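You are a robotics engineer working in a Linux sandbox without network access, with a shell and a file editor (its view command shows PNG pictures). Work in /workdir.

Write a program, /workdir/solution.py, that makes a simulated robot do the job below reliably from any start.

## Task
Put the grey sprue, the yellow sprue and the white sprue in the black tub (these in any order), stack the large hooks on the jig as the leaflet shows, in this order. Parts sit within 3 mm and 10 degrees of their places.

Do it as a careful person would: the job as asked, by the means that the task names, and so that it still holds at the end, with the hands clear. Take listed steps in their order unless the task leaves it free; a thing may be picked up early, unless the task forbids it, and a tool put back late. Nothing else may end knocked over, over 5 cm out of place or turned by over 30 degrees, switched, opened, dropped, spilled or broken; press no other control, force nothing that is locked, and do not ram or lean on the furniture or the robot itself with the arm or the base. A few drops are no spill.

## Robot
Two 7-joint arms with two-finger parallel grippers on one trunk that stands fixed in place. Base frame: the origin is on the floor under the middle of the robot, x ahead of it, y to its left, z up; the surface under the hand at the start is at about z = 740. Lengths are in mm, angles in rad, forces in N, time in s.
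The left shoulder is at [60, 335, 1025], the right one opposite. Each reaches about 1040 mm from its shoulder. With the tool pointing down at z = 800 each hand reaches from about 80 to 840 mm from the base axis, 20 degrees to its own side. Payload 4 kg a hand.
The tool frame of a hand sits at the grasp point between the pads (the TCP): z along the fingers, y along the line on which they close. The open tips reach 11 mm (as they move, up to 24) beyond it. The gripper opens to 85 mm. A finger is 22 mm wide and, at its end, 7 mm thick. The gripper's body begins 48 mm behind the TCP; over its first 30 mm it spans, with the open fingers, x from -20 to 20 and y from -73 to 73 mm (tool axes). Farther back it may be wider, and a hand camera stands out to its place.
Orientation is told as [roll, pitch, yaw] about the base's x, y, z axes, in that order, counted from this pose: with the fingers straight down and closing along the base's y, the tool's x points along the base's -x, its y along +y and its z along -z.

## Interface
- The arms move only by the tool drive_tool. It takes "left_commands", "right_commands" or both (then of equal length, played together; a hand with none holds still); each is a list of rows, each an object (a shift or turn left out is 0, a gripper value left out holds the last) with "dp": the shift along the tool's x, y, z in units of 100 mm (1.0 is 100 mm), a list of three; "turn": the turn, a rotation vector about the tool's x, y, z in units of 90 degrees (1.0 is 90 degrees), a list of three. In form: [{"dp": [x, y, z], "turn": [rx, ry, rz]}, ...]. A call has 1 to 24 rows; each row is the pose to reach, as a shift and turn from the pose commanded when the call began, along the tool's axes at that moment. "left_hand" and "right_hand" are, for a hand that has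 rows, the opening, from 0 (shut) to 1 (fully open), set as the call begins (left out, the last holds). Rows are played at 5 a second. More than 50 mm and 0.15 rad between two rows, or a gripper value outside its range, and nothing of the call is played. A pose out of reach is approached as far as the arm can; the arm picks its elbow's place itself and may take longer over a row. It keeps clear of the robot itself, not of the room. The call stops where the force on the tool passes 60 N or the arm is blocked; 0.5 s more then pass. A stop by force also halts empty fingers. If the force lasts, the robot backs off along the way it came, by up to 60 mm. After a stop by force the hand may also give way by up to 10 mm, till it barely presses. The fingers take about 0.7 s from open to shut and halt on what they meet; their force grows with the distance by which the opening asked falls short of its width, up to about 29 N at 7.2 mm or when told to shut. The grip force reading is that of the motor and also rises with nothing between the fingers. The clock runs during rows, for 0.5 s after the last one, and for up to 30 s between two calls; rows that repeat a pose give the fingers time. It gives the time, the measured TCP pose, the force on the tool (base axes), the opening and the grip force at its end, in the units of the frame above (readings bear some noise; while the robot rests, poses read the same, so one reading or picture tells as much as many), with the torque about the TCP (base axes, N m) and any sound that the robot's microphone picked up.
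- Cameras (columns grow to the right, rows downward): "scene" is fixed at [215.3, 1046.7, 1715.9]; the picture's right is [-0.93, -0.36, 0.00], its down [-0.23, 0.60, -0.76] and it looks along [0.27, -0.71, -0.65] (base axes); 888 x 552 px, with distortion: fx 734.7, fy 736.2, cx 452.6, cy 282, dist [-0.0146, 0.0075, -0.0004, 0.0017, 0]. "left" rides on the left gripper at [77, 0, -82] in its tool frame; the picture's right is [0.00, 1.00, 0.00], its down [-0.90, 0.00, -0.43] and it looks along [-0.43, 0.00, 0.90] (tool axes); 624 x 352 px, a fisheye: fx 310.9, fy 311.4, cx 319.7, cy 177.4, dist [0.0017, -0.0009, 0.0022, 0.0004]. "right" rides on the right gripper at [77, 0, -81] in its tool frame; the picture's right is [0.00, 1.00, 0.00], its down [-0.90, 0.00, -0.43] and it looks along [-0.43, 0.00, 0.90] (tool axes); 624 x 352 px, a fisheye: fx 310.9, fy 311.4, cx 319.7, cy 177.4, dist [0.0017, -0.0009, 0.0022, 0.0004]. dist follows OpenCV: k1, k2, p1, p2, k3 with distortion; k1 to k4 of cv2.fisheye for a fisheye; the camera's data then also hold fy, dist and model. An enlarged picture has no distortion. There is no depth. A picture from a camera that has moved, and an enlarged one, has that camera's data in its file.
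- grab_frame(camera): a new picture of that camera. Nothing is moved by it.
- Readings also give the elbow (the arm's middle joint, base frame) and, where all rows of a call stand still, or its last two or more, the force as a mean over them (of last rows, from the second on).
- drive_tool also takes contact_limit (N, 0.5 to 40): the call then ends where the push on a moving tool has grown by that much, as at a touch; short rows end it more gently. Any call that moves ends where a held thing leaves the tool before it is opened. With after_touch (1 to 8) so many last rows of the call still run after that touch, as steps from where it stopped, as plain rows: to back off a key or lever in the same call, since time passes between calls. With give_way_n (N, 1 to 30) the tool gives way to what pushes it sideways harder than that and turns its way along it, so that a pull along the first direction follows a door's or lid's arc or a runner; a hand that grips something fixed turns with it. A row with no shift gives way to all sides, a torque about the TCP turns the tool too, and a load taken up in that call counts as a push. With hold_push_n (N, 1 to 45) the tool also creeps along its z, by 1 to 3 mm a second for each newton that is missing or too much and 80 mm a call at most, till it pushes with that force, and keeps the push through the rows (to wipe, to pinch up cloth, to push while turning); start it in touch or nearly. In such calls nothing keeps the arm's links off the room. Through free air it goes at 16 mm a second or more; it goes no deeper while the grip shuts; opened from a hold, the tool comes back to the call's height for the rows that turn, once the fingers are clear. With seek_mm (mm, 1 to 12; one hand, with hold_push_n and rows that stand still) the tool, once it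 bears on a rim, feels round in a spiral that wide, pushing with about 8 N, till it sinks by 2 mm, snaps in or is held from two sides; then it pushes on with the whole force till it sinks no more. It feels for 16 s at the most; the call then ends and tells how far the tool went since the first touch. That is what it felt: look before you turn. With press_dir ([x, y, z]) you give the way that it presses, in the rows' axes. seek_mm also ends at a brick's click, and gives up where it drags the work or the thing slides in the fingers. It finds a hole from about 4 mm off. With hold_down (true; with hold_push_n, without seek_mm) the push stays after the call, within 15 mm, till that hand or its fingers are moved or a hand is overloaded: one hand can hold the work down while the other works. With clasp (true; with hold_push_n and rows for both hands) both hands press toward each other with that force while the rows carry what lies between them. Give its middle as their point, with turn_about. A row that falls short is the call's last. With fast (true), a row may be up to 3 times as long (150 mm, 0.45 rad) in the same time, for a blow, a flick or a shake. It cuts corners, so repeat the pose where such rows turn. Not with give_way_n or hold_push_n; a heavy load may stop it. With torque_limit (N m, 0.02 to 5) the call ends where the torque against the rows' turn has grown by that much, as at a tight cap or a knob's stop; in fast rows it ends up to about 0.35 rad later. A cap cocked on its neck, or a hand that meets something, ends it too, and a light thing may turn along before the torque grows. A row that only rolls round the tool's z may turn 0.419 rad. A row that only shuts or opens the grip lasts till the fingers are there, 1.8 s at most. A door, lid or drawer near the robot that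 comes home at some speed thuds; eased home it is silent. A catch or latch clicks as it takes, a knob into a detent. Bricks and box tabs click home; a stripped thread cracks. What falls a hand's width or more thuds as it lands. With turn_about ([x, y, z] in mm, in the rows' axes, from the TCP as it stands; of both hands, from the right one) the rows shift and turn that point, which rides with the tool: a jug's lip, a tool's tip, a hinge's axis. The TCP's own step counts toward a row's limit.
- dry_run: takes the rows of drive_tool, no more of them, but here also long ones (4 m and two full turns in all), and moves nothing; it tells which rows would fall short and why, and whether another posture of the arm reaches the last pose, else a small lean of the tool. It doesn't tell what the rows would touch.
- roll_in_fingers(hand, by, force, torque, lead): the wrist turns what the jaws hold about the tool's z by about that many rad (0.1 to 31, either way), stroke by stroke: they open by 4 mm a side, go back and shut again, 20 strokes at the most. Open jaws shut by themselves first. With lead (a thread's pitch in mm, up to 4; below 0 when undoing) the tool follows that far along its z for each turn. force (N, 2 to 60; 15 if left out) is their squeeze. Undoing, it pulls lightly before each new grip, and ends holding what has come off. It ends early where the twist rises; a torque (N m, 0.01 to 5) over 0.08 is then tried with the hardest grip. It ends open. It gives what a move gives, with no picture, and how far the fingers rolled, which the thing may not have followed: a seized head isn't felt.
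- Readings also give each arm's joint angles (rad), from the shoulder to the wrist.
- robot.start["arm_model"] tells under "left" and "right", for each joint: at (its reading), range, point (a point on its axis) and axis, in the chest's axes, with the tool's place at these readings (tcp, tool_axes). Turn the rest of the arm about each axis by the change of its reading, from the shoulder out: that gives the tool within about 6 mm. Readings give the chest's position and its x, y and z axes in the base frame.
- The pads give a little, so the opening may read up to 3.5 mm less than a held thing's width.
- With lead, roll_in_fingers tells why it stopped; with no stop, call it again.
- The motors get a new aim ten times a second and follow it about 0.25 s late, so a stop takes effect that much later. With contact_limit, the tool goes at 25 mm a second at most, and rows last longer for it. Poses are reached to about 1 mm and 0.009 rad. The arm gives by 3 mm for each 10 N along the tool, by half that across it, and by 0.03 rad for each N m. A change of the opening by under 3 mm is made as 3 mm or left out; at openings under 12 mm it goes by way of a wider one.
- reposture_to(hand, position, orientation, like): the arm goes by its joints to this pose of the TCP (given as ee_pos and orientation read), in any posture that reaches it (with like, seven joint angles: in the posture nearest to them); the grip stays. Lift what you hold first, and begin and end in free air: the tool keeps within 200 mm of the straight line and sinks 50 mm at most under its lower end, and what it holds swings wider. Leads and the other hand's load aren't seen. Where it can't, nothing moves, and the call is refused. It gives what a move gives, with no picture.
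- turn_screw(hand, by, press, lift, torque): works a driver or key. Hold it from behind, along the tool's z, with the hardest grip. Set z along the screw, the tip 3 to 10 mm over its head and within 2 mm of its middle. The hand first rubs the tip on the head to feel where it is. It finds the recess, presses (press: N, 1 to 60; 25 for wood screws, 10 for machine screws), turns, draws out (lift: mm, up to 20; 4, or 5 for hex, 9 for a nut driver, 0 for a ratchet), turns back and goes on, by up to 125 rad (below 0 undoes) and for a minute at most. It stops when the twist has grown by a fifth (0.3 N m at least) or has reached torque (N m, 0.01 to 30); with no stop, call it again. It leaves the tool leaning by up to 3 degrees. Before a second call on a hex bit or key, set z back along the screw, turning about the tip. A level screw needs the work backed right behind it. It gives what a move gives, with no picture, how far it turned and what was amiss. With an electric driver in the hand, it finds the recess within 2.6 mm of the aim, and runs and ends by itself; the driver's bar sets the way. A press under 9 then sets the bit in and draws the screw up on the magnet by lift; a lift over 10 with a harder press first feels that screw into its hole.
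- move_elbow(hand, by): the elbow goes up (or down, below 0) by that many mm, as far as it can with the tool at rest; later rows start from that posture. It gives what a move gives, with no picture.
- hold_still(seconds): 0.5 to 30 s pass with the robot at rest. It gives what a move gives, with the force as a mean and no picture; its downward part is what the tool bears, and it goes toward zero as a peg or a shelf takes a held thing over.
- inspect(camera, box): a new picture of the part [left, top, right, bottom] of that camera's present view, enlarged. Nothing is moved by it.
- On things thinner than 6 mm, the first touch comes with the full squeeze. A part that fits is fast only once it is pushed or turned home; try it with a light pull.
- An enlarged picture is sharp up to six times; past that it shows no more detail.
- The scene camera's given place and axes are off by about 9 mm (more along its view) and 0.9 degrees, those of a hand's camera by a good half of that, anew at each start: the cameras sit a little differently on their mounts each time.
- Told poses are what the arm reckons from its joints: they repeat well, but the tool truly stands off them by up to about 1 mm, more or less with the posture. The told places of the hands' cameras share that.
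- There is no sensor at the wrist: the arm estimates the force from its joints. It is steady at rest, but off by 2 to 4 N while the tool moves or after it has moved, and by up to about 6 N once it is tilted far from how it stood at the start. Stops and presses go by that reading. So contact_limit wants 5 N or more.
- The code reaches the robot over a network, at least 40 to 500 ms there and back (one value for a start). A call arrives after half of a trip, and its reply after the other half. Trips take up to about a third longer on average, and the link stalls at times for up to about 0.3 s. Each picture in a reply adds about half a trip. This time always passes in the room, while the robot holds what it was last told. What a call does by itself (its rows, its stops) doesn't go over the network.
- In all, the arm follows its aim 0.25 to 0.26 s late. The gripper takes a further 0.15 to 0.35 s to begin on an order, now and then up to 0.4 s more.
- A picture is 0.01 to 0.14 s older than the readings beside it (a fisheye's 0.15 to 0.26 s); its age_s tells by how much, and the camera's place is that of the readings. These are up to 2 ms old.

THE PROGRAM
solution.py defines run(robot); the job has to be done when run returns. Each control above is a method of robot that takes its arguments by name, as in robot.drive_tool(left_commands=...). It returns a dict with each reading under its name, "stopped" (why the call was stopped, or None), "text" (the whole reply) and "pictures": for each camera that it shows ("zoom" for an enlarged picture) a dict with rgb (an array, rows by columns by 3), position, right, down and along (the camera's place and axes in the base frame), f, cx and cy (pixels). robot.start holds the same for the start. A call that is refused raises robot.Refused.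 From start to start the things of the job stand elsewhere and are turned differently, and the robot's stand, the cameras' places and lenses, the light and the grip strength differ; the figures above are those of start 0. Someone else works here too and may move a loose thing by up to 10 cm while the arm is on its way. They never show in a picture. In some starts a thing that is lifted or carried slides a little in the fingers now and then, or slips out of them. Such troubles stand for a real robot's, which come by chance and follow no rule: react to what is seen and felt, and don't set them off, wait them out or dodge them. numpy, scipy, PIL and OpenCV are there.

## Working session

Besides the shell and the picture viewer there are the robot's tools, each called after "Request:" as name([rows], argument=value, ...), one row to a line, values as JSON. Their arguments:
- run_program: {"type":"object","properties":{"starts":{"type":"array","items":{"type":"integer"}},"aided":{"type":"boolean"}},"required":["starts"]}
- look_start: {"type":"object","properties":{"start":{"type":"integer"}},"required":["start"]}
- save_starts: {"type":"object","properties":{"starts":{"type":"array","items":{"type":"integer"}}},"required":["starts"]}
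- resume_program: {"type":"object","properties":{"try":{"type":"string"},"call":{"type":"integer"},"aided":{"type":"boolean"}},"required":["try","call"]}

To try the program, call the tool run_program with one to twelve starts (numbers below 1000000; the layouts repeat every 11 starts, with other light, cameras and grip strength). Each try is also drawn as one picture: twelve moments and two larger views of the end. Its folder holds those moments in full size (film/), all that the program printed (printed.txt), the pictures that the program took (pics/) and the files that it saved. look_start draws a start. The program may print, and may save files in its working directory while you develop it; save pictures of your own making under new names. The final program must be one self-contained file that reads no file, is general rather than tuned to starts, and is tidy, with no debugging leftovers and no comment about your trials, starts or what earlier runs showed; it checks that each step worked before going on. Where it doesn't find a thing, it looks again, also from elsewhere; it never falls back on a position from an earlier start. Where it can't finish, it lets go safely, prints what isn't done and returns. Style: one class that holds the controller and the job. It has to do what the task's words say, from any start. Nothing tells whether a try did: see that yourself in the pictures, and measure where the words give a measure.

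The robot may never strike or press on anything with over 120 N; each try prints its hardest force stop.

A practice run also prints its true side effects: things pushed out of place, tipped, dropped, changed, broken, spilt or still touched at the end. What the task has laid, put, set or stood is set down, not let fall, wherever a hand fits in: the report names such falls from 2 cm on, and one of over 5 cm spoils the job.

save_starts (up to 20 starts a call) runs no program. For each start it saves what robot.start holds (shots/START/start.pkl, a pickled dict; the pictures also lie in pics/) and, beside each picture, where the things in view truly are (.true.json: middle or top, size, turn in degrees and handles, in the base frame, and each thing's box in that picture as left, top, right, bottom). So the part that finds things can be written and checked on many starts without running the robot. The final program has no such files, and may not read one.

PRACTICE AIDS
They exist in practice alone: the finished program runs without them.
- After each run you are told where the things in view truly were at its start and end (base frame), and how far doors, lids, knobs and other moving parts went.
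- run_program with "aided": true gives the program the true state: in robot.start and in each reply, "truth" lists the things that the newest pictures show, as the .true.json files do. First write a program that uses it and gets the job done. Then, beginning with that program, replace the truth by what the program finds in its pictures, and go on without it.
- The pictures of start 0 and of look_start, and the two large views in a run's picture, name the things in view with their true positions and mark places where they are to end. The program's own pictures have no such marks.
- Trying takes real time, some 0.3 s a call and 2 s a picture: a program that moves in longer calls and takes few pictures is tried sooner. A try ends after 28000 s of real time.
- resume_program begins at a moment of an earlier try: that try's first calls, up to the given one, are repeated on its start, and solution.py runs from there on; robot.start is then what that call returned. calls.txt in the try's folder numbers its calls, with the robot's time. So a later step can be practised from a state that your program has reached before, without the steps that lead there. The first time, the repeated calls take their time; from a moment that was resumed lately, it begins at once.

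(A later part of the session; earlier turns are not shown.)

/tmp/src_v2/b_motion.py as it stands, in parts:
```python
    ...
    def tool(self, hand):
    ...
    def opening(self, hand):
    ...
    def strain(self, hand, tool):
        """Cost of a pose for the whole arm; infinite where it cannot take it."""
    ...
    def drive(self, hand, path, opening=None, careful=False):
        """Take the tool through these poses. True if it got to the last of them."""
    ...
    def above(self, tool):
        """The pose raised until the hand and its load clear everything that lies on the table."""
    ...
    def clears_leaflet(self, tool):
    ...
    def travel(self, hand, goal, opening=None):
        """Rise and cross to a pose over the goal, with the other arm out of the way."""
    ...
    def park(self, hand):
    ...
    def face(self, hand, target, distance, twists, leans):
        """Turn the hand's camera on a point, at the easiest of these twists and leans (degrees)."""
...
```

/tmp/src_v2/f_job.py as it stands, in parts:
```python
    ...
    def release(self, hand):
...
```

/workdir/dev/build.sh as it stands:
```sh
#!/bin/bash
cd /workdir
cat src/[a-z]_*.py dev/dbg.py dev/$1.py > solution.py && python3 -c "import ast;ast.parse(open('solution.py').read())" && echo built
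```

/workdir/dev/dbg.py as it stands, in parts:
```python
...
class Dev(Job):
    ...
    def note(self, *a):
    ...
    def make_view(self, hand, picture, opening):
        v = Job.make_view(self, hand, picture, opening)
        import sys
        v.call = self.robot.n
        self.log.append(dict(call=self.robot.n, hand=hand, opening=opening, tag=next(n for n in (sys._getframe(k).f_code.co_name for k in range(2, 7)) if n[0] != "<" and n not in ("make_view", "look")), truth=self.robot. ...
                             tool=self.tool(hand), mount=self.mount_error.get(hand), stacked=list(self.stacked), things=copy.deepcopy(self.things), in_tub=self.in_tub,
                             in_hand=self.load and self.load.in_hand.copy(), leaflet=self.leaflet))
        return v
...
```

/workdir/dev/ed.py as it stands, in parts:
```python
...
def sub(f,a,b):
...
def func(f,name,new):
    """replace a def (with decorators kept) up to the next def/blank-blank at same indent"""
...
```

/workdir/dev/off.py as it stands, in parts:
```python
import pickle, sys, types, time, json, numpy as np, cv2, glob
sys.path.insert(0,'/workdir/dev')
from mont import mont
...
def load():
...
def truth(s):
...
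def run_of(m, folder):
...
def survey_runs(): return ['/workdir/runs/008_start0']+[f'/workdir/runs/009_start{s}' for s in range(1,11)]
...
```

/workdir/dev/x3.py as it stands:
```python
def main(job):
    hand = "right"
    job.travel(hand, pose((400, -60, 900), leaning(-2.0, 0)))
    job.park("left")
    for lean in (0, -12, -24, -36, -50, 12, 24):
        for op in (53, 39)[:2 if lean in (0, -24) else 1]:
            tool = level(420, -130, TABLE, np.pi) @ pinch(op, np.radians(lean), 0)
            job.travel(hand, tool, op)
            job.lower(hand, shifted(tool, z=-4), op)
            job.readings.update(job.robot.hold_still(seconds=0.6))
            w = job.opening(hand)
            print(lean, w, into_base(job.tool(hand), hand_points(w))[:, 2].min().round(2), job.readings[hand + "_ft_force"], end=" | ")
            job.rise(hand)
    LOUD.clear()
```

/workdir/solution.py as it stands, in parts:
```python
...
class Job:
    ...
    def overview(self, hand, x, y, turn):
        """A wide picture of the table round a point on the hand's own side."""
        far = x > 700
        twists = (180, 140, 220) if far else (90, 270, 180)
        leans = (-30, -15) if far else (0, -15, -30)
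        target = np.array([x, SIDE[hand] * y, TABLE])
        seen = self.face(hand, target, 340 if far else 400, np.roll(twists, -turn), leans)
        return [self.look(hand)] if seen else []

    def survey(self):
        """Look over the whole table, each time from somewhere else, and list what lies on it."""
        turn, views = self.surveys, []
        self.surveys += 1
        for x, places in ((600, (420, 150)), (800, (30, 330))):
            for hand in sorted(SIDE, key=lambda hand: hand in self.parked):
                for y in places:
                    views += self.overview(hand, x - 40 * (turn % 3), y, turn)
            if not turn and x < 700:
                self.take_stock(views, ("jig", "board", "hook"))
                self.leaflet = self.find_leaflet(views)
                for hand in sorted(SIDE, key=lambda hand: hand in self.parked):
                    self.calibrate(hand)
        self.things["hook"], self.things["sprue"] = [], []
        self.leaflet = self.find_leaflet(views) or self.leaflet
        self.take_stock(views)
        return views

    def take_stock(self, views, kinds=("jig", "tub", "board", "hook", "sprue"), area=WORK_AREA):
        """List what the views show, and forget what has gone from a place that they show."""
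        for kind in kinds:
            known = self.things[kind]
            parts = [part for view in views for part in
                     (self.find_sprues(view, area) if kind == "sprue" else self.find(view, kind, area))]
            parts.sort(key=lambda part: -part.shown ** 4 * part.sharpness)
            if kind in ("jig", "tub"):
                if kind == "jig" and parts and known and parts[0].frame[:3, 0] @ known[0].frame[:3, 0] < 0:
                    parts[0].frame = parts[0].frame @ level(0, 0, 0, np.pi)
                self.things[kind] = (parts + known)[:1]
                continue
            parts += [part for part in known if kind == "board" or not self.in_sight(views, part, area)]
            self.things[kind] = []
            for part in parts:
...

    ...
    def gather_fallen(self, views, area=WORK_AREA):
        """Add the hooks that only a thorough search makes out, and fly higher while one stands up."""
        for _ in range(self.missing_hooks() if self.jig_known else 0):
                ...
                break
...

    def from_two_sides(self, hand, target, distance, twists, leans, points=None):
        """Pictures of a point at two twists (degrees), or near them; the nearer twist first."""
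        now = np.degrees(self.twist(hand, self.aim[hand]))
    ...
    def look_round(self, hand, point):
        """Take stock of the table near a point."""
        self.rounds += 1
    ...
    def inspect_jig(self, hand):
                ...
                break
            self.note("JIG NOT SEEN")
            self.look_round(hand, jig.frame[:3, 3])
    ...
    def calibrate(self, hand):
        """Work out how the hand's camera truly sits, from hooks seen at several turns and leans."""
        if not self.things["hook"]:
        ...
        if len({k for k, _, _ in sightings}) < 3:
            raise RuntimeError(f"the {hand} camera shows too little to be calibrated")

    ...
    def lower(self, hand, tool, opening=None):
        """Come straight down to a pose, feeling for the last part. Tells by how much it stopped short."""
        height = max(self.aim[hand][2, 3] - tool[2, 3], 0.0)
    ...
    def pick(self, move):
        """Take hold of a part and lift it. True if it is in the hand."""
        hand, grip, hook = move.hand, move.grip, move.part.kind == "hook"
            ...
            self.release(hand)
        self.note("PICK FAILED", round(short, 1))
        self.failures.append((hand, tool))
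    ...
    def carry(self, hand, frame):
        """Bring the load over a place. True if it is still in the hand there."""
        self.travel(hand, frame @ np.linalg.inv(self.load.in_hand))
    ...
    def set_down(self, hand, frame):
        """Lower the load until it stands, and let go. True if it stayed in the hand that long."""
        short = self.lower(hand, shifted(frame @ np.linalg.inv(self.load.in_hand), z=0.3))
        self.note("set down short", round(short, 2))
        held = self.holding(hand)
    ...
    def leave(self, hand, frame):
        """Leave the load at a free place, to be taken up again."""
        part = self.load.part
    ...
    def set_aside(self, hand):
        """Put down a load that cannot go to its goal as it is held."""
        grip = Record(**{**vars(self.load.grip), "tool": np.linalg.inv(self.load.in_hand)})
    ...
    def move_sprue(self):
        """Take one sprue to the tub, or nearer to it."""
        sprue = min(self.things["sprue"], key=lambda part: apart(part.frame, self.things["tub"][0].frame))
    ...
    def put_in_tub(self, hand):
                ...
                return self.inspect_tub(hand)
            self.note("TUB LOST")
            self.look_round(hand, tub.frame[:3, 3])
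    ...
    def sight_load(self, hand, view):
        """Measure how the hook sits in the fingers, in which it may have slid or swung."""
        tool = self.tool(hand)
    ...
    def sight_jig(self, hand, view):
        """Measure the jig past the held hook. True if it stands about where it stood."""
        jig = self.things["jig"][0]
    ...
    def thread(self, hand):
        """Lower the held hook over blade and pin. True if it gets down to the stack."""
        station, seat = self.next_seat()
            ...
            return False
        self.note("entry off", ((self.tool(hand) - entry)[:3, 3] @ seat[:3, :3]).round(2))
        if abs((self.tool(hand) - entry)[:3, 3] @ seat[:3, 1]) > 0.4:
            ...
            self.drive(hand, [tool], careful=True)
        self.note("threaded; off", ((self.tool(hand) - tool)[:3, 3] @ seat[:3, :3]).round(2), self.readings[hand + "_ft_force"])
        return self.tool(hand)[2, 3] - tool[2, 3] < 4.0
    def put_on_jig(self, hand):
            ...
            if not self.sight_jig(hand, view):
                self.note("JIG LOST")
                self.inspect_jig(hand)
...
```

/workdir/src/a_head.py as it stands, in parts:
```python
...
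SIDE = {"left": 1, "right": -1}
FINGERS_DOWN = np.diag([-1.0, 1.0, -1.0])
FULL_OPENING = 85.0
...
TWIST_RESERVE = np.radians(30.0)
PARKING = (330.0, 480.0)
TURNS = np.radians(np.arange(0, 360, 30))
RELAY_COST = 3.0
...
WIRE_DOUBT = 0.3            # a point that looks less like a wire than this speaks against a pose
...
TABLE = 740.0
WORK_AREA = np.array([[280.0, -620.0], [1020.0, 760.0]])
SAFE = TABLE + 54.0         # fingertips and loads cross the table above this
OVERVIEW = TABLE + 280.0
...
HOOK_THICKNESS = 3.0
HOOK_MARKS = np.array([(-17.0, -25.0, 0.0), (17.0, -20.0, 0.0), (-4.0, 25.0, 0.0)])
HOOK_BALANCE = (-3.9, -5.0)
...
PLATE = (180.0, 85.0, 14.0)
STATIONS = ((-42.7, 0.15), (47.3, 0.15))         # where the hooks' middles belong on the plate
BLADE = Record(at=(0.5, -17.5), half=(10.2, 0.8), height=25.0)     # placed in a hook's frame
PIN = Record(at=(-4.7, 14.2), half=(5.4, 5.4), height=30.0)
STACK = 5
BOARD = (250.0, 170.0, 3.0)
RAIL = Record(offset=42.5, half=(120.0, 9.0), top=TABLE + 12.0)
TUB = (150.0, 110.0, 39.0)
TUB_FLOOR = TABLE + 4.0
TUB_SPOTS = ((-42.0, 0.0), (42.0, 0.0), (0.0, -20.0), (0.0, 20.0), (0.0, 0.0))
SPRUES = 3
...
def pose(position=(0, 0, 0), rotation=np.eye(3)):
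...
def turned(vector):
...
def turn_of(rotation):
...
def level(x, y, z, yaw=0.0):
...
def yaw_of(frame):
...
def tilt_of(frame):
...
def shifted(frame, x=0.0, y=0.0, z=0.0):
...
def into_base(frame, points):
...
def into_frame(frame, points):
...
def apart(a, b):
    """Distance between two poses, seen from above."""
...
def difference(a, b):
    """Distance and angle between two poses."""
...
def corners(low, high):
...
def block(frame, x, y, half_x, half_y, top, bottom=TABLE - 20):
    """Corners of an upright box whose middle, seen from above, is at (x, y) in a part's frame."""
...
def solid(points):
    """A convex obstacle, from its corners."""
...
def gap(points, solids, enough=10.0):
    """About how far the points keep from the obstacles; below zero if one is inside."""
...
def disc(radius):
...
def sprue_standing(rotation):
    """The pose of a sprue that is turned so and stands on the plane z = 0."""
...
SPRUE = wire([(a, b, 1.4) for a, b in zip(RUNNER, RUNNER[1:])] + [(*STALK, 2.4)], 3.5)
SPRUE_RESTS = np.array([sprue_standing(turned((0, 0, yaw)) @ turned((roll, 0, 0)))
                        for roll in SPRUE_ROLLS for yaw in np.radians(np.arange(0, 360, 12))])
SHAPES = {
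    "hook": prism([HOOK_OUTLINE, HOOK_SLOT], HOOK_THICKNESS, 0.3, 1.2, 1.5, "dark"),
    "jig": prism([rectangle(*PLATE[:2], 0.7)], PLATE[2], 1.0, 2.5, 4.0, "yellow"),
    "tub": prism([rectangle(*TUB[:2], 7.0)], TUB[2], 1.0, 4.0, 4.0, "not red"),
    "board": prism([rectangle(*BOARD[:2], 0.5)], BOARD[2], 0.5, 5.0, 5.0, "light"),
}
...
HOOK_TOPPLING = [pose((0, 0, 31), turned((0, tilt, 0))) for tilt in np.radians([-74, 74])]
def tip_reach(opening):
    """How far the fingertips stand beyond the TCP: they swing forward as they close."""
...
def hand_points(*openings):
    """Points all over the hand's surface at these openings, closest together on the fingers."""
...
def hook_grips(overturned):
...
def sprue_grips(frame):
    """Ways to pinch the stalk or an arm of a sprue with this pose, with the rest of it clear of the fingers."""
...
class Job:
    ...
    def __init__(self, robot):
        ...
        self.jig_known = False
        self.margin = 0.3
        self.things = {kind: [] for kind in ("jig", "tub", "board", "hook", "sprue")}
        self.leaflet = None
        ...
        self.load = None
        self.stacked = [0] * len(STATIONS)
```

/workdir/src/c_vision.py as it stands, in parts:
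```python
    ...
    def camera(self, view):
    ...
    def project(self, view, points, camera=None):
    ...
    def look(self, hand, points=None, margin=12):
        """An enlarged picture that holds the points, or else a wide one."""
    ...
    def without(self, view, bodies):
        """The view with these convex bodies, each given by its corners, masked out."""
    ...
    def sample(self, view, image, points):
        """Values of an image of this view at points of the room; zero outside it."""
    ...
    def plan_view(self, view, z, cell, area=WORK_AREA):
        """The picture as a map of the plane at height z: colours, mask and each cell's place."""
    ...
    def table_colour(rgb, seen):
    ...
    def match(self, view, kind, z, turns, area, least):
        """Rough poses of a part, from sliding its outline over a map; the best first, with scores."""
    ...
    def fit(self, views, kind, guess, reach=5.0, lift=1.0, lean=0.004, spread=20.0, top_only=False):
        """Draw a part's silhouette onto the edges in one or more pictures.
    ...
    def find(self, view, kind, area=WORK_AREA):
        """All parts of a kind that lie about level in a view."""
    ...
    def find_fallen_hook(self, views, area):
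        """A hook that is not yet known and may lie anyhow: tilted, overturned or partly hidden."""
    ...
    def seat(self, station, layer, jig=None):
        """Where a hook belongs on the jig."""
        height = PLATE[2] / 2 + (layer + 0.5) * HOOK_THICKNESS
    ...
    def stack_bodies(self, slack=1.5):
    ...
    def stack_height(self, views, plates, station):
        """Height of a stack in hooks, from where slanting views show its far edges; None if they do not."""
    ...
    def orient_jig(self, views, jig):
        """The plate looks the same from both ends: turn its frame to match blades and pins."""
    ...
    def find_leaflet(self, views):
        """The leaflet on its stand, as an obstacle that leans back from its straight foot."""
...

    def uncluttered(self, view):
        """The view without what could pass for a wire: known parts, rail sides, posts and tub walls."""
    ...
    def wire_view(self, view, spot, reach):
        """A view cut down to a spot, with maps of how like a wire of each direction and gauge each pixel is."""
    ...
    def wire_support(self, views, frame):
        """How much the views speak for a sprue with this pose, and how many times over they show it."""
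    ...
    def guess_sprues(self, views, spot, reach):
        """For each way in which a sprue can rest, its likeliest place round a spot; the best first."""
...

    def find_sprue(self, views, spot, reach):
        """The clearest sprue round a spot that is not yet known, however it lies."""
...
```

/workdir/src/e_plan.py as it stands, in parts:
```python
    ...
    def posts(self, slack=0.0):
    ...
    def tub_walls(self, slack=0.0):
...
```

```bash
cd /workdir/dev && cp -r ../src /tmp/src_v3 && cat > /tmp/r1.py <<'EOF'
import sys; sys.path.insert(0,'/workdir/dev')
from ed import *
# ---- head
sub('b_motion.py' if 'self.margin = 0.3' in open('/workdir/src/b_motion.py').read() else 'a_head.py','        self.margin = 0.3\n','        self.slack = 2.0\n')
sub('a_head.py','        self.stacked = [0] * len(STATIONS)\n','        self.binned = []\n        self.stacked = [0] * len(STATIONS)\n')
sub('a_head.py','PARKING = (330.0, 480.0)\n','PARKING = (330.0, 480.0)\n')
sub('a_head.py','SAFE = TABLE + 54.0 ','PATCHES = [(x, y, TABLE) for x in (390.0, 580.0, 770.0) for y in (-400.0, -200.0, 0.0, 200.0, 400.0)]\nSAFE = TABLE + 54.0 ')
# ---- vision
func('c_vision.py','uncluttered','''
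    def spot_sprues(self, view):
        """Rough places of small, thin things that stand out from the bare table."""
        known = [self.body(kind, part.frame, 4) for kind in SHAPES for part in self.things[kind]]
        rgb, seen, grid = self.plan_view(self.without(view, known), TABLE + 3, 1.0)
        rgb = np.where(seen[..., None], rgb, self.table_colour(rgb, seen))
        red, green, blue = cv2.split(np.log((rgb + 15) / (cv2.medianBlur(np.uint8(rgb), 27) + 15.0)))
        light = (red + green + blue) / 3
        contrast = np.sqrt(((red - green) / 0.11) ** 2 + ((green - blue) / 0.2) ** 2
                           + (light / np.where(light > 0, 0.2, 0.45)) ** 2)
        table = seen & (rgb[..., 0] > 1.15 * rgb[..., 1]) & (rgb[..., 1] < 1.4 * rgb[..., 2])
        labels, _ = ndimage.label(cv2.dilate(np.uint8(contrast > 1), disc(3)))
        found = []
        for index, box in enumerate(ndimage.find_objects(labels)):
            box = tuple(slice(max(span.start - 4, 0), span.stop + 4) for span in box)
            cells = (labels[box] == index + 1) & (contrast[box] > 1)
            places = np.float32(grid[box][cells][:, :2])
            if 70 < len(places) < 900 and np.minimum(contrast[box][cells], 3).sum() > 150:
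                sized = 14 < cv2.minEnclosingCircle(places)[1] < 42 and min(cv2.minAreaRect(places)[1]) > 10
                if sized and table[box][~cells].mean() > 0.85:
                    distance = np.linalg.norm(self.camera(view)[:3, 3] - grid[box][0, 0])
                    found.append(Record(kind="sprue", frame=shifted(SPRUE_RESTS[0], *places.mean(0), TABLE),
                                        shown=seen[box].mean(), sharpness=view.f / distance))
        return found

    def uncluttered(self, view, sprues):
        """The view without what could pass for a wire: hooks, these sprues, rail sides, posts and tub walls."""
        bodies = self.posts() + self.tub_walls() + ([self.leaflet.corners] if self.leaflet else [])
        bodies += [block(board.frame, 0, side * RAIL.offset + edge * RAIL.half[1], RAIL.half[0], 1, RAIL.top,
                         TABLE + BOARD[2]) for board in self.things["board"] for side in (-1, 1) for edge in (-1, 1)]
        view = self.without(view, bodies)
        for parts, points, radius in ((self.things["hook"], SHAPES["hook"].points, 3.0), (sprues, SPRUE.points, 4.5)):
            for part in parts:
                depth = into_frame(self.camera(view), part.frame[:3, 3])[2]
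                for pixel in self.project(view, into_base(part.frame, points)) if depth > 60 else []:
                    cv2.circle(view.free, np.int32(pixel).tolist(), int(radius * view.f / depth) + 1, 0, -1)
        return view
''')
func('c_vision.py','find_sprue','''
    def fit_sprue(self, views, guess):
        """Draw a sprue onto the wires in the views. The result's `match` tells how well its visible part fits."""
        def moved(values):
            return pose(guess[:3, 3] + values[:3], turned(values[3:] / 15) @ guess[:3, :3])

        def misfit(values):
            sunk = max(0.0, TABLE - 1 - self.body("sprue", moved(values))[:, 2].min())
            return 0.02 * sunk + 0.0006 * values @ values - self.wire_support(views, moved(values))[0]

        options = {"initial_simplex": np.vstack([np.zeros(6), 1.5 * np.eye(6)]), "xatol": 0.15, "fatol": 0.005}
        frame = moved(optimize.minimize(misfit, np.zeros(6), method="Nelder-Mead", options=options).x)
        support, shown = self.wire_support(views, frame)
        return Record(kind="sprue", frame=frame, support=support, match=support / max(shown, 0.1) + WIRE_DOUBT)

    def find_sprues(self, views, spot, reach, most):
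        """Up to so many sprues round a spot that are not yet known, however they lie; the clearest first."""
        spot, found = np.r_[spot[:2], TABLE + 10], []
        patch = spot + reach * np.array([(x, y, 0) for x in (-1, -0.5, 0, 0.5, 1) for y in (-1, -0.5, 0, 0.5, 1)])
        views = [view for view in views if self.sample(view, view.free, patch).mean() > 0.1]
        while views and len(found) < most:
            maps = [self.wire_view(self.uncluttered(view, self.things["sprue"] + found), spot, reach + 25)
                    for view in views]
            options = [self.fit_sprue(maps, guess) for guess in self.guess_sprues(maps, spot, reach)[:5]]
            best = max(options, key=lambda sprue: sprue.support, default=None)
            self.note("sprue seen", len(views), best and (round(best.support, 2), round(best.match, 2), best.frame[:3, 3].round(), np.degrees(np.arccos(best.frame[2, 2])).round()))
            if best is None or best.support < 0.2 or best.match < 0.55:
                break
            found.append(best)
        return found
''')
EOF
python3 /tmp/r1.py
cat > ../src/d_survey.py <<'EOF'

    # ------------------------------------------------------------------ surveying the table

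    def overview(self, hand, x, y, turn):
        """A wide picture of the table round a point on the hand's own side."""
        far = x > 700
        twists = (180, 140, 220) if far else (90, 270, 180)
        leans = (-30, -15) if far else (0, -15, -30)
        target = np.array([x, SIDE[hand] * y, TABLE])
        seen = self.face(hand, target, 340 if far else 400, np.roll(twists, -turn), leans)
        return [self.look(hand)] if seen else []

    def survey(self):
        """Look over the whole table, each time from somewhere else, and list what lies on it."""
        turn, views = self.surveys, []
        self.surveys += 1
        for x, places in ((600, (420, 150)), (800, (30, 330))):
            for hand in sorted(SIDE, key=lambda hand: hand in self.parked):
                for y in places:
                    views += self.overview(hand, x - 40 * (turn % 3), y, turn)
            if len(self.mount_error) < len(SIDE):
                self.take_stock(views, ("jig", "board", "hook"))
                self.leaflet = self.find_leaflet(views)
                for hand in sorted(set(SIDE) - set(self.mount_error), key=lambda hand: hand in self.parked):
                    self.calibrate(hand)
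        self.things["hook"], self.things["sprue"] = [], []
        self.leaflet = self.find_leaflet(views) or self.leaflet
        self.take_stock(views, self.things)
        return views

    def take_stock(self, views, kinds=SHAPES, area=WORK_AREA):
        """List what the views show, and forget what has gone from a place that they show."""
        for kind in kinds:
            known = self.things[kind]
            parts = [part for view in views for part in
                     (self.spot_sprues(view) if kind == "sprue" else self.find(view, kind, area))]
            parts.sort(key=lambda part: -part.shown ** 4 * part.sharpness)
            if kind in ("jig", "tub"):
                if parts and known and parts[0].frame[:3, 0] @ known[0].frame[:3, 0] < 0:
                    parts[0].frame = parts[0].frame @ level(0, 0, 0, np.pi)
                self.things[kind] = (parts + known)[:1]
                continue
            parts += [part for part in known if kind == "board" or not self.in_sight(views, part, area)]
            self.things[kind] = []
            for part in parts:
                spacing = 150 if kind == "board" else 30
                if not self.seated(part) and all(apart(part.frame, p.frame) > spacing for p in self.things[kind]):
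                    self.things[kind].append(part)
        self.note("stock", {k: len(v) for k, v in self.things.items()})

    def in_sight(self, views, part, area):
        body = self.body(part.kind, part.frame, 6)
        inside = ((body[:, :2] > area[0]) & (body[:, :2] < area[1])).all()
        return inside and any(self.sample(view, view.free, body).all() for view in views)

    def seated(self, part):
        seats = [self.seat(station, 0) for station in range(len(STATIONS)) if self.jig_known and part.kind == "hook"]
        return any(apart(part.frame, seat) < 6 and difference(part.frame, seat)[1] < 0.2 for seat in seats)

    def forget(self, part):
        self.things[part.kind] = [other for other in self.things[part.kind] if other is not part]

    def left_to_do(self, kind):
        return SPRUES - len(self.binned) if kind == "sprue" else STACK * len(STATIONS) - sum(self.stacked)

    def missing(self, kind):
        """How many parts of a kind are neither in their place, nor known to lie somewhere, nor in a hand."""
        held = bool(self.load and self.load.part.kind == kind)
        return max(0, self.left_to_do(kind) - len(self.things[kind]) - held)

    def gather_hooks(self, views, area=WORK_AREA):
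        """Add the hooks that only a thorough search makes out, and fly higher while one stands up."""
        for _ in range(self.missing("hook")):
            hook = self.find_fallen_hook(views, area)
            if hook is None:
                break
            self.things["hook"].append(hook)
        self.ceiling = max([SAFE] + [self.body("hook", h.frame)[:, 2].max() + 8 for h in self.things["hook"]])

    def gather_sprues(self, views, spot, reach, most=SPRUES):
        """List anew the sprues that lie round a spot, outside the tub."""
        self.things["sprue"] = [s for s in self.things["sprue"] if np.abs(s.frame[:2, 3] - spot[:2]).max() > reach]
        views = [self.without(view, [self.body("tub", self.things["tub"][0].frame)]) for view in views]
        found = self.find_sprues(views, spot, reach, most)
        self.things["sprue"] += found
        return found

    def from_two_sides(self, hand, target, distance, twists, leans, points=None):
        """Pictures of a point at two twists (degrees), or near them; the nearer twist first."""
        now = np.degrees(self.twist(hand, self.aim[hand]))
        return [self.look(hand, points) for twist in sorted(twists, key=lambda twist: abs(twist - now))
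                if self.face(hand, target, distance, (twist, twist - 25, twist + 25), leans)]

    def look_round(self, hand, point):
        """Take stock of the table near a point."""
        self.rounds += 1
        turn = 20 * (self.rounds % 3 - 1)
        views = self.from_two_sides(hand, np.r_[point[:2], TABLE], 270, (110 + turn, 250 + turn), (-8, -20, -30))
        self.take_stock(views)
        return views

    def search(self, hand, kind, point=None):
        """Look for parts that are not where they should be, round a point or else round the hand."""
        if self.load:
            self.release(hand)
        here = self.tool(hand) if point is None else pose(point)
        self.note("SEARCH", kind, here[:2, 3].round())
        views = self.look_round(hand, here[:3, 3])
        if kind == "sprue":
            self.gather_sprues(views, here[:3, 3], 125, self.left_to_do(kind))
            if self.missing(kind) and apart(here, self.things["tub"][0].frame) < 200:
                self.inspect_tub(hand)
        else:
            if apart(here, self.things["jig"][0].frame) < 200:
                self.inspect_jig(hand)
            self.gather_hooks(views, here[:2, 3] + np.array([[-160], [160]]))

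    def search_everywhere(self, kind):
        """Look for a missing part: over the whole table, in its place, and then patch by patch."""
        self.note("SURVEY")
        patches = sorted(np.array(PATCHES), key=lambda patch: min(apart(pose(patch), aim) for aim in self.aim.values()))
        views = self.survey()
        if kind == "sprue":
            self.inspect_tub(self.nearer_hand(self.things["tub"][0].frame))
        else:
            self.inspect_jig(self.nearer_hand(self.things["jig"][0].frame))
            self.gather_hooks(views)
        for patch in patches:
            if self.things[kind] or not self.missing(kind):
                break
            self.search(self.nearer_hand(pose(patch)), kind, patch)

    def nearer_hand(self, frame):
        return min(SIDE, key=lambda hand: np.linalg.norm(self.arms[hand].shoulder - frame[:3, 3]))

    def examine(self, hand, kind, distance, twists, leans):
        """Measure the jig or the tub from two sides, looking round for it if it has moved; gives the views."""
        for _ in range(4):
            part = self.things[kind][0]
            views = self.from_two_sides(hand, part.frame[:3, 3], distance, twists, leans,
                                        self.body(kind, part.frame, 22))
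            seen = self.fit(views, kind, part.frame) if len(views) == 2 else Record(match=0)
            if seen.match > 0.6 and seen.shown > 0.4:
                part.frame = seen.frame
                return views
            self.note("NOT SEEN", kind, len(views), round(seen.match, 2))
            self.look_round(hand, part.frame[:3, 3])
            hand = self.nearer_hand(self.things[kind][0].frame)
        raise RuntimeError(f"the {kind} cannot be made out")

    def inspect_jig(self, hand, added=None):
        """Count the stacks, to one of which a hook may just have been added, and list hooks that lie loose there."""
        views = self.examine(hand, "jig", 210, (75, 285), (22, 10, 0))
        jig = self.things["jig"][0]
        if not self.jig_known:
            jig.frame, self.jig_known = self.orient_jig(views, jig.frame), True
        plates = [self.fit([view], "jig", self.standing_jig(), 4.0, 0.01).frame for view in views]
        for station, count in enumerate(self.stacked):
            height, expected = self.stack_height(views, plates, station), count + (station == added)
            if height is not None:
                self.stacked[station] = expected if abs(height - expected) < 0.7 else min(round(height), STACK)
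            if height is None or self.stacked[station] != expected: self.note("COUNT", station, expected, height)
        area = jig.frame[:2, 3] + np.array([[-150], [150]])
        self.things["hook"] = [hook for hook in self.things["hook"] if not self.on_jig(hook)]
        self.take_stock(views, ("hook",), area)
        self.gather_hooks(views, area)

    def standing_jig(self):
        jig = self.things["jig"][0].frame
        return level(*jig[:2, 3], TABLE + PLATE[2] / 2, yaw_of(jig))

    def on_jig(self, part):
        offset = into_frame(self.things["jig"][0].frame, part.frame[:3, 3])
        return (np.abs(offset[:2]) < np.array(PLATE[:2]) / 2 + 10).all()

    def inspect_tub(self, hand):
        """Find the sprues that lie in the tub."""
        views = self.examine(hand, "tub", 220, (140, 220), (-24, -32, -12))
        tub = self.things["tub"][0].frame
        places = [into_frame(tub, sprue.frame[:3, 3]) for sprue in self.find_sprues(views, tub[:3, 3], 65, SPRUES)]
        self.binned = [place[:2] for place in places if (np.abs(place) < np.array(TUB) / 2).all()]
        self.note("in tub", np.round(self.binned))

    def calibrate(self, hand):
        """Work out how the hand's camera truly sits, from hooks seen at several turns and leans."""
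        home = level(520, SIDE[hand] * 250, TABLE)
        nearest = min(self.things["hook"], key=lambda hook: apart(hook.frame, home), default=Record(frame=home))
        target, views, sightings, hooks = nearest.frame[:3, 3], [], [], []
        for distance, twist, leans in ((260, 70, (0, -15)), (170, 130, (12, 0, -15)), (260, 190, (-30,)),
                                       (170, 240, (-30, -15)), (220, 290, (8, -8, -20))):
            if not self.face(hand, target, distance, (twist, twist + 20, twist - 20), leans):
                continue
            view = self.look(hand, target + corners((-70, -70, 0), (70, 70, 0)))
            views.append(view)
            for part in self.find(view, "hook", target[:2] + np.array([[-170], [170]])):
                if part.shown > 0.85 and part.frame[2, 2] > 0.99:
                    index = next((k for k, h in enumerate(hooks) if apart(h, part.frame) < 25), len(hooks))
                    hooks += [part.frame] * (index == len(hooks))
                    sightings.append((len(views) - 1, index, self.project(view, into_base(part.frame, HOOK_MARKS))))
        if len({k for k, _, _ in sightings}) < 3:
            return

        def misfit(values):
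            mount = pose(values[:3], turned(values[3:6] / 100))
            places = values[6:6 + 4 * len(hooks)].reshape(-1, 4)
            slips = values[6 + 4 * len(hooks):].reshape(-1, 3)
            misses = [(self.project(views[k], into_base(level(*places[index]), HOOK_MARKS),
                                    shifted(views[k].told, *slips[k]) @ mount) - pixels).ravel() / 0.4
                      for k, index, pixels in sightings]
            return np.concatenate([*misses, slips.ravel() / 0.3, values[:3] / 6, values[3:6],
                                   places[:, 2] - RAIL.top - HOOK_THICKNESS / 2])

        guess = np.r_[np.zeros(6), np.ravel([(*h[:3, 3], yaw_of(h)) for h in hooks]), np.zeros(3 * len(views))]
        values = optimize.least_squares(misfit, optimize.least_squares(misfit, guess, loss="soft_l1").x,
                                        loss="cauchy", f_scale=2.0).x
        self.mount_error[hand] = pose(values[:3], turned(values[3:6] / 100))
        self.note("calibrated", hand, np.round(values[:6], 2), len(views), len(sightings), np.round(np.std(misfit(values)), 2), np.round(values[6:6 + 4 * len(hooks)].reshape(-1, 4)[:, 2], 1), np.abs(values[6 + 4 * len(hooks):]).max().round(2))
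EOF
```

```text
(no output)
```

```bash
cd /workdir/dev && cat > ../src/e_plan.py <<'EOF'

    # ------------------------------------------------------------------ choosing hand and grip

    def posts(self, slack=0.0):
        foot = TABLE + PLATE[2]
        return [block(jig.frame, *np.add(station, post.at), *np.add(post.half, slack), foot + post.height, foot)
                for jig in self.things["jig"] for station in STATIONS for post in (BLADE, PIN)]

    def tub_walls(self, slack=0.0):
        x, y = TUB[0] / 2, TUB[1] / 2
        walls = [wall for side in (-1, 1) for wall in ((side * (x - 2), 0, 4, y), (0, side * (y - 2), x, 4))]
        return [block(tub.frame, *np.add(wall, (0, 0, slack, slack)), TABLE + TUB[2], TABLE)
                for tub in self.things["tub"] for wall in walls]

    def obstacles(self, but=None):
        """All that a hand must keep off, a little wider than it is."""
        slack = self.slack
        bodies = [block(np.eye(4), 0, 0, 2000, 2000, TABLE)]
        for kind, size, top in (("board", BOARD, TABLE + BOARD[2]), ("jig", PLATE, TABLE + PLATE[2]),
                                ("tub", TUB, TUB_FLOOR)):
            bodies += [block(part.frame, 0, 0, size[0] / 2 + slack, size[1] / 2 + slack, top)
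                       for part in self.things[kind]]
        bodies += [block(board.frame, 0, side * RAIL.offset, *np.add(RAIL.half, slack), RAIL.top)
                   for board in self.things["board"] for side in (-1, 1)]
        bodies += [self.body(kind, part.frame, slack / 2) for kind in ("hook", "sprue")
                   for part in self.things[kind] if part is not but]
        return [solid(body) for body in bodies + self.posts(slack) + self.tub_walls(slack) + self.stack_bodies(0.0)]

    def easiest(self, hand, grip, frames, obstacles):
        """Of these poses of a part, the one at which the hand holds it most easily, and the cost."""
        tools = [frame @ grip.tool for frame in frames]
        costs = [self.strain(hand, tool) if tool[2, 2] < -0.3 else np.inf for tool in tools]
        for k in np.argsort(costs, kind="stable"):
            if costs[k] == np.inf:
                break
            points = into_base(tools[k], grip.points)
            points = points[points[:, 2] < self.ceiling] + (0, 0, 1.8 * grip.shallow)
            if gap(points, obstacles, 1.0) > 0.3 and self.clears_leaflet(tools[k]):
                cost = costs[k] + self.strain(hand, self.above(tools[k]))
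                if cost < np.inf:
                    return frames[k], cost
        return None, np.inf

    def plan(self, part, start, goals, holds, obstacles, limit=np.inf):
        """The easiest of these hands and grips to take a part from its start to one of its goals."""
        best = Record(cost=limit, part=None)
        for grip, hand in holds:
            cost = grip.cost + 0.3 * (hand in self.parked)
            if cost < best.cost:
                cost += self.easiest(hand, grip, [start], obstacles)[1]
            if cost < best.cost:
                goal, goal_cost = self.easiest(hand, grip, goals, obstacles)
                if cost + goal_cost < best.cost:
                    best = Record(part=part, hand=hand, grip=grip, goal=goal, cost=cost + goal_cost, final=True)
        return best

    def plan_relay(self, part, goals, first_holds, last_holds, obstacles, limit):
        """The first of two moves, for a part that no single grip takes to its goal well."""
        def possible(holds, frames):
            return list(itertools.islice(((grip, hand) for grip, hand in holds
                                          if self.easiest(hand, grip, frames, obstacles)[1] < np.inf), 150))

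        best = Record(cost=limit, part=None)
        first_holds = possible(first_holds, [part.frame])
        last_holds = possible(last_holds, goals) if first_holds else []
        for rests in self.resting_poses(part) if last_holds else []:
            for rest in rests:
                first = self.plan(part, part.frame, [rest], first_holds, obstacles, best.cost - RELAY_COST)
                if first.part:
                    last = self.plan(part, rest, goals, last_holds, obstacles, best.cost - RELAY_COST - first.cost)
                    if last.part:
                        best = Record(**{**vars(first), "cost": first.cost + last.cost + RELAY_COST, "final": False})
            if best.part:
                break
        return best

    def free_places(self, part, on_rails):
        """Places on the rails or the bare table where a part has room, the nearest to both arms first."""
        kinds = [kind for kind in self.things if kind != "board" or not on_rails]
        others = [solid(self.body(kind, p.frame)) for kind in kinds for p in self.things[kind] if p is not part]
        if on_rails:
            places = [into_base(board.frame, (x, side * RAIL.offset, 0))[:2] for board in self.things["board"]
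                      for x in range(-90, 91, 30) for side in (-1, 1)]
        else:
            places = [np.array([x, y]) for x in range(370, 701, 30) for y in range(-420, 421, 30)]
        places.sort(key=lambda place: np.linalg.norm(place - (480, 0)))
        height, chosen = RAIL.top if on_rails else TABLE, []
        for place in places:
            roomy = gap(np.array([[*place, height + 2]]), others, 60.0) > (40 if on_rails else 52)
            if roomy and len(chosen) < 6 and all(np.linalg.norm(place - other) > 55 for other in chosen):
                chosen.append(place)
        return [level(*place, height) for place in chosen]

    def resting_poses(self, part, places=None):
        """For each place, or else each free one, the poses in which a part may be set down there."""
        if part.kind == "sprue":
            places, offset = places or self.free_places(part, False), sprue_standing(part.frame[:3, :3])
        else:
            places = self.free_places(part, True) + self.free_places(part, False)
            face = FINGERS_DOWN if part.frame[2, 2] < 0 else np.eye(3)
            offset = pose((0, 0, HOOK_THICKNESS / 2), face) @ level(*np.negative(HOOK_BALANCE), 0)
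        return [[place @ level(0, 0, 0, yaw) @ offset for yaw in TURNS] for place in places]

    def tub_places(self, sprue):
        """Poses for a sprue in the two emptiest spots of the tub."""
        spots = sorted(TUB_SPOTS, key=lambda spot: -min([np.hypot(*(spot - place)) for place in self.binned] + [50]))
        places = [level(*into_base(self.things["tub"][0].frame, (*spot, 0))[:2], TUB_FLOOR) for spot in spots[:2]]
        return sum(self.resting_poses(sprue, places), [])

    def next_seat(self):
        """The leaflet adds one hook to each station in every step."""
        station = int(np.argmin(self.stacked))
        return station, self.seat(station, self.stacked[station])

    def plan_move(self, part, relay=True, limit=np.inf):
        """The next move for a part. An overturned hook is first stood on edge, so that it topples face up."""
        overturned = part.kind == "hook" and part.frame[2, 2] < 0
        if part.kind == "sprue":
            goals, grips, leans = self.tub_places(part), sprue_grips(part.frame), (-90, 90)
        elif overturned:
            goals = [place @ level(0, 0, 0, yaw) @ standing for place in self.free_places(part, False)[:3]
                     for yaw in TURNS for standing in HOOK_TOPPLING]
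            grips, leans = hook_grips(True), (-90, -30)
        else:
            goals = [shifted(self.next_seat()[1], z=height) for height in (4.0, 8.0)]
            grips, leans = hook_grips(False), (-30, 12)          # at these the camera sees the jig well
        holds, obstacles = list(itertools.product(grips, SIDE)), self.obstacles(but=part)
        last_holds = [(grip, hand) for grip, hand in holds if leans[0] <= grip.lean <= leans[1]
                      and (part.kind == "sprue" or overturned or grip.width > 20)]
        move = self.plan(part, part.frame, goals, last_holds, obstacles, limit)
        move.final = not overturned
        if relay and (move.part is None or move.cost > RELAY_COST + 3 and part.kind == "hook" and not overturned):
            first = self.plan_relay(part, goals, holds, last_holds, obstacles, move.cost)
            move = first if first.part else move
        return move

    def choose_move(self, parts):
        """The easiest move for any of these parts, if need be with less room to spare; None if there is none."""
        best = Record(cost=np.inf, part=None)
        for self.slack, relay in ((2.0, False), (2.0, True), (0.0, True)):
            for part in parts:
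                move = self.plan_move(part, relay, best.cost)
                best = move if move.part else best
            if best.cost < (np.inf if relay else RELAY_COST + 3):
                break
        self.slack = 2.0
        return best if best.part else None
EOF
cat > ../src/f_job.py <<'EOF'

    # ------------------------------------------------------------------ picking up and setting down

    def holding(self, hand):
        return self.opening(hand) > 1.2

    def lower(self, hand, tool, opening=None):
        """Come straight down to a pose, feeling for the last part."""
        height = max(self.aim[hand][2, 3] - tool[2, 3], 0.0)
        if self.drive(hand, [shifted(tool, z=height), shifted(tool, z=min(height, 30.0))], opening):
            self.drive(hand, [tool], careful=True)

    def rise(self, hand):
        return self.drive(hand, [self.above(self.aim[hand])])

    def pick(self, move):
        """Take hold of a part and lift it. True if it is in the hand."""
        hand, grip, part = move.hand, move.grip, move.part
        tool = part.frame @ grip.tool
        if difference(self.aim[hand], tool)[1] > 0.2 or apart(self.aim[hand], tool) > 30:
            self.travel(hand, tool, grip.opening)
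        swing = (tip_reach(grip.width) - tip_reach(grip.opening)) * -tool[2, 2]
        self.lower(hand, shifted(tool, z=-(swing + 3) * grip.shallow), grip.opening)
        if self.readings["stopped"]:        # the tips touch; they swing lower still as they shut
            self.drive(hand, [shifted(self.aim[hand], z=swing - 0.4)])
        short = self.tool(hand)[2, 3] - tool[2, 3]
        if short < (2.0 if grip.shallow else 3.5) and apart(self.tool(hand), tool) < 4:
            width = self.grip(hand, 0)
            self.load = Record(part=part, hand=hand, grip=grip, in_hand=np.linalg.inv(self.tool(hand)) @ part.frame)
            self.note("picked", hand, "short", round(short, 2), "width", width, "of", grip.width, "err", (self.tool(hand) - tool)[:3, 3].round(2))
            if self.holding(hand) and abs(width - grip.width) < 4:
                self.forget(part)
                self.rise(hand)
                return self.holding(hand)
            self.release(hand)
        self.note("PICK FAILED", round(short, 1))
        self.failures.append((hand, tool))
        self.rise(hand)
        return False

    def release(self, hand):
        self.grip(hand, max(self.load.grip.opening, self.opening(hand) + 6))
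        self.load = None
        self.rise(hand)

    def carry(self, hand, frame):
        """Bring the load over a place. True if it is still in the hand there."""
        self.travel(hand, frame @ np.linalg.inv(self.load.in_hand))
        return self.holding(hand)

    def set_down(self, hand, frame):
        """Lower the load until it stands, and let go. True if it stayed in the hand that long."""
        self.lower(hand, shifted(frame @ np.linalg.inv(self.load.in_hand), z=0.3))
        self.note("set down short", (self.tool(hand) @ self.load.in_hand - frame)[2, 3].round(1))
        held = self.holding(hand)
        self.release(hand)
        return held

    def leave(self, hand, frame):
        """Leave the load at a free place, to be taken up again."""
        part = self.load.part
        self.note("LEAVE", part.kind, frame[:3, 3].round(), np.degrees(np.arccos(frame[2, 2])).round())
        stable = part.kind == "sprue" or tilt_of(frame) < 0.1
        if self.carry(hand, frame) and self.set_down(hand, frame) and stable:
            part.frame = frame
            self.things[part.kind].insert(0, part)
        else:
            self.search(hand, part.kind)

    def set_aside(self, hand):
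        """Put down a load that cannot go to its goal as it is held."""
        grip = Record(**{**vars(self.load.grip), "tool": np.linalg.inv(self.load.in_hand)})
        obstacles = self.obstacles()
        for height in (0, 4, 12):
            for rests in self.resting_poses(self.load.part):
                rest, _ = self.easiest(hand, grip, [shifted(r, z=height) for r in rests], obstacles)
                if rest is not None:
                    return self.leave(hand, rest)
        self.leave(hand, self.load.part.frame)

    def nudge(self, part):
        """Shift a part that no grip can reach."""
        self.note("NUDGE", part.kind, part.frame[:3, 3].round(), np.degrees(np.arccos(part.frame[2, 2])).round())
        self.forget(part)
        self.search(self.nearer_hand(part.frame), part.kind, part.frame[:3, 3])

    # ------------------------------------------------------------------ sprues

    def move_sprue(self):
        """Take one sprue to the tub, or nearer to it."""
        sprue = min(self.things["sprue"], key=lambda part: apart(part.frame, self.things["tub"][0].frame))
        hand, spot = self.nearer_hand(sprue.frame), sprue.frame[:3, 3]
        views = self.from_two_sides(hand, spot, 170, (120, 220), (0, -15, -30), spot + corners((-45,) * 3, (45, 45, 15)))
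        seen = self.gather_sprues(views, spot, 35, 1)
        if not seen:
            return self.search(hand, "sprue", spot)
        move = self.choose_move(seen)
        if move is None:
            return self.nudge(seen[0])
        self.note("sprue plan", move.hand, move.final, move.grip.lean, round(move.cost, 1))
        if not self.pick(move):
            self.search(move.hand, "sprue")
        elif move.final:
            self.put_in_tub(move.hand)
        else:
            self.leave(move.hand, move.goal)

    def put_in_tub(self, hand):
        for _ in range(3):
            goal, _ = self.easiest(hand, self.load.grip, self.tub_places(self.load.part), self.obstacles())
            if goal is None:
                break
            if not self.carry(hand, goal):
                return self.search(hand, "sprue")
            tub = self.things["tub"][0]
            seen = self.fit([self.look(hand, self.body("tub", tub.frame, 15))], "tub", tub.frame, 8.0, spread=5.0)
            self.note("tub", seen.shown.round(2), seen.match.round(2), (seen.frame - tub.frame)[:3, 3].round(1))
            if seen.match > 0.6 and apart(seen.frame, tub.frame) < 6:
                self.set_down(hand, goal)
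                return self.inspect_tub(hand)
            self.note("TUB LOST")
            self.look_round(hand, tub.frame[:3, 3])
        self.set_aside(hand)

    # ------------------------------------------------------------------ hooks

    def move_hook(self):
        """Take one hook to the jig, or nearer to it: any that lies loose on the jig first, else the easiest."""
        hooks = [hook for hook in self.things["hook"] if self.on_jig(hook)] or self.things["hook"]
        move = self.choose_move(hooks)
        if move is None:
            return self.nudge(hooks[0])
        hand, hook = move.hand, move.part
        self.travel(hand, hook.frame @ move.grip.tool, FULL_OPENING)
        view = self.without(self.look(hand, self.body("hook", hook.frame, 15)), self.stack_bodies())
        seen = self.fit([view], "hook", hook.frame, 4.0, lift=1.0, lean=0.03)
        self.note("hook", seen.frame[:3, 3].round(1), "moved", (seen.frame - hook.frame)[:3, 3].round(1), "tilt", np.degrees(np.arccos(seen.frame[2, 2])).round(1), seen.shown.round(2), seen.match.round(2))
        if seen.match < 0.7 or seen.shown < 0.25:
            self.failures.append((hand, hook.frame @ move.grip.tool))
            self.forget(hook)
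            return self.search(hand, "hook")
        hook.frame = seen.frame
        if tilt_of(seen.frame) < 0.04:
            hook.frame = level(*seen.frame[:3, 3], yaw_of(seen.frame))
            hook.frame[:3, 1:3] *= np.sign(seen.frame[2, 2])
        move = self.choose_move([hook])
        if move is None:
            return self.nudge(hook)
        self.note("plan", move.hand, move.final, move.grip.width, move.grip.lean, move.grip.shallow, round(move.cost, 1))
        if not self.pick(move):
            self.search(move.hand, "hook")
        elif move.final:
            self.put_on_jig(move.hand)
        else:
            self.leave(move.hand, move.goal)

    def sight_load(self, hand, view):
        """Measure how the hook sits in the fingers, in which it may have slid or swung."""
        tool = self.tool(hand)
        expected = tool @ self.load.in_hand
        best = self.fit([view], "hook", expected, 3.0, 1.0, 0.05)
        if best.match < 0.75:
            least = best.shown + 0.1
            for x, z, swing in itertools.product((0, -6, 6), (0, 4), (0, -0.3, 0.3, -0.6, 0.6)):
                rotation = turned(swing * tool[:3, 1]) @ expected[:3, :3]
                guess = pose(expected[:3, 3] + tool[:3, :3] @ (x, 0, z), rotation)
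                seen = self.fit([view], "hook", guess, 4.0, 4.0, 0.2)
                if seen.shown > max(least, best.shown) and seen.match > 0.75:
                    best = seen
        self.note("held" if difference(best.frame, expected)[0] < 2.5 and best.match > 0.7 else "SLID", best.shown.round(2), best.match.round(2), ((best.frame - expected)[:3, 3] @ tool[:3, :3]).round(1), np.degrees(turn_of(best.frame @ np.linalg.inv(expected)) @ tool[:3, :3]).round(1), self.opening(hand))
        if best.match > 0.6:
            self.load.in_hand = np.linalg.inv(tool) @ best.frame
        return best.match > 0.6

    def sight_jig(self, hand, view):
        """Measure the jig past the held hook. True if it stands about where it stood."""
        jig = self.things["jig"][0]
        view = self.without(view, [self.body("hook", self.tool(hand) @ self.load.in_hand, 1)])
        plate = self.fit([view], "jig", self.standing_jig(), 4.0, 0.7, spread=1.0)
        self.note("plate", plate.shown.round(2), plate.match.round(2), into_frame(jig.frame, plate.frame[:3, 3]).round(2), plate.frame[:3, 3].round(2), np.degrees(yaw_of(plate.frame)).round(2))
        if plate.match < 0.7 or plate.shown < 0.2 or apart(plate.frame, jig.frame) > 4:
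            return False
        jig.frame = plate.frame
        return True

    def thread(self, hand):
        """Lower the held hook over blade and pin. True if it gets down to the stack."""
        station, seat = self.next_seat()
        tool = seat @ np.linalg.inv(self.load.in_hand)
        entry = shifted(tool, z=BLADE.height + 2.5 - self.stacked[station] * HOOK_THICKNESS)
        over = shifted(entry, z=self.aim[hand][2, 3] - entry[2, 3])
        lowest = into_base(tool, hand_points(self.load.grip.width))[:, 2].min()
        tool = shifted(tool, z=max(0.0, seat[2, 3] - HOOK_THICKNESS / 2 - lowest) + 1.0)
        if not self.drive(hand, [over, entry], careful=True):
            return False
        self.note("entry off", ((self.tool(hand) - entry)[:3, 3] @ seat[:3, :3]).round(2))
        if abs((self.tool(hand) - entry)[:3, 3] @ seat[:3, 1]) > 0.4:
            self.drive(hand, [entry], careful=True)
        if self.holding(hand):
            self.drive(hand, [tool], careful=True)
        self.note("threaded; off", ((self.tool(hand) - tool)[:3, 3] @ seat[:3, :3]).round(2), self.readings[hand + "_ft_force"])
        return self.tool(hand)[2, 3] - tool[2, 3] < 4.0

    def put_on_jig(self, hand):
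        for _ in range(4):
            station, seat = self.next_seat()
            if self.strain(hand, self.above(seat @ np.linalg.inv(self.load.in_hand))) == np.inf:
                break
            if not self.carry(hand, seat):
                return self.search(hand, "hook")
            jig = self.things["jig"][0]
            held = self.body("hook", self.tool(hand) @ self.load.in_hand, 8)
            view = self.look(hand, np.vstack([self.body("jig", jig.frame, 5), held]))
            if not self.sight_load(hand, view):
                break
            if not self.sight_jig(hand, view):
                self.note("JIG LOST")
                self.inspect_jig(hand)
            elif self.thread(hand):
                self.release(hand)
                return self.inspect_jig(hand, station)
            if not self.holding(hand):
                return self.search(hand, "hook")
        self.set_aside(hand)

    # ------------------------------------------------------------------ the job

    def prepare(self):
        """Survey the table until both cameras are calibrated and jig and tub are found."""
        for _ in range(3):
            self.survey()
            if len(self.mount_error) == len(SIDE) and self.things["jig"] and self.things["tub"]:
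                return self.inspect_jig(self.nearer_hand(self.things["jig"][0].frame))
        raise RuntimeError("the jig, the tub or the hooks cannot be made out")

    def clear(self, kind, move_one, tries):
        """Move parts of a kind until all are in their place, and search for any that are missing."""
        vain = 0
        for _ in range(tries):
            if self.left_to_do(kind) <= 0 or vain > 1:
                break
            if self.things[kind]:
                move_one()
            else:
                self.search_everywhere(kind)
                vain = 0 if self.things[kind] else vain + 1

    def withdraw(self):
        """Set down whatever is still held and take both hands out of the way."""
        if self.load:
            self.set_aside(self.load.hand)
        for hand in SIDE:
            self.park(hand)

    def work(self):
        for steps in ((self.prepare, lambda: self.clear("sprue", self.move_sprue, 20),
                       lambda: self.clear("hook", self.move_hook, 60)), (self.withdraw,)):
            try:
                for step in steps:
                    step()
            except (RuntimeError, self.robot.Refused) as trouble:
                print("Stopped early:", trouble)
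        for kind, place in (("sprue", "in the tub"), ("hook", "on the jig")):
            if self.left_to_do(kind) > 0:
                print(f"Not done: {self.left_to_do(kind)} {kind}(s) not seen {place}.")
        self.note("END", len(self.binned), self.stacked)
EOF
sed -i 's/, in_tub=self.in_tub,/, binned=list(self.binned),/' dbg.py
cat > /tmp/q.py <<'EOF'
import sys; sys.path.insert(0,'/workdir/dev')
from off import *
m=load()
for r in survey_runs():
    j,L=run_of(m,r); s=int(r.split('start')[1]); O=[k for k,l in enumerate(L) if l['tag']=='overview'][:8]
    vs=[view(j,L[k]) for k in O]; t0=time.time()
    j.leaflet=None; j.take_stock(vs,("jig","board","hook")); j.leaflet=j.find_leaflet(vs); j.take_stock(vs,j.things)
    T=[t for t in truth(s) if 'sprue' in t['name']]
    print(s,{k:len(v) for k,v in j.things.items()},[round(min(np.linalg.norm(p.frame[:2,3]-t['centre'][:2]) for t in T)) for p in j.things['sprue']],round(time.time()-t0),flush=True)
EOF
OMP_NUM_THREADS=1 timeout 550 python3 /tmp/q.py
```

```text
0 {'jig': 1, 'tub': 1, 'board': 2, 'hook': 10, 'sprue': 3} [5, 2, 2] 19
1 {'jig': 1, 'tub': 1, 'board': 2, 'hook': 10, 'sprue': 3} [3, 4, 4] 18
2 {'jig': 1, 'tub': 1, 'board': 2, 'hook': 10, 'sprue': 3} [4, 2, 4] 17
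3 {'jig': 1, 'tub': 1, 'board': 2, 'hook': 10, 'sprue': 3} [4, 4, 4] 19
4 {'jig': 1, 'tub': 1, 'board': 2, 'hook': 10, 'sprue': 3} [3, 4, 5] 19
5 {'jig': 1, 'tub': 1, 'board': 2, 'hook': 10, 'sprue': 3} [5, 4, 4] 19
6 {'jig': 1, 'tub': 1, 'board': 2, 'hook': 10, 'sprue': 3} [4, 4, 5] 18
7 {'jig': 1, 'tub': 1, 'board': 2, 'hook': 10, 'sprue': 3} [5, 4, 4] 18
8 {'jig': 1, 'tub': 1, 'board': 2, 'hook': 10, 'sprue': 3} [3, 5, 4] 20
9 {'jig': 1, 'tub': 1, 'board': 2, 'hook': 10, 'sprue': 3} [3, 4, 2] 19
10 {'jig': 1, 'tub': 1, 'board': 2, 'hook': 10, 'sprue': 3} [3, 4, 5] 18
```

```bash
cd /workdir && dev/build.sh x2
```

```text
built
```

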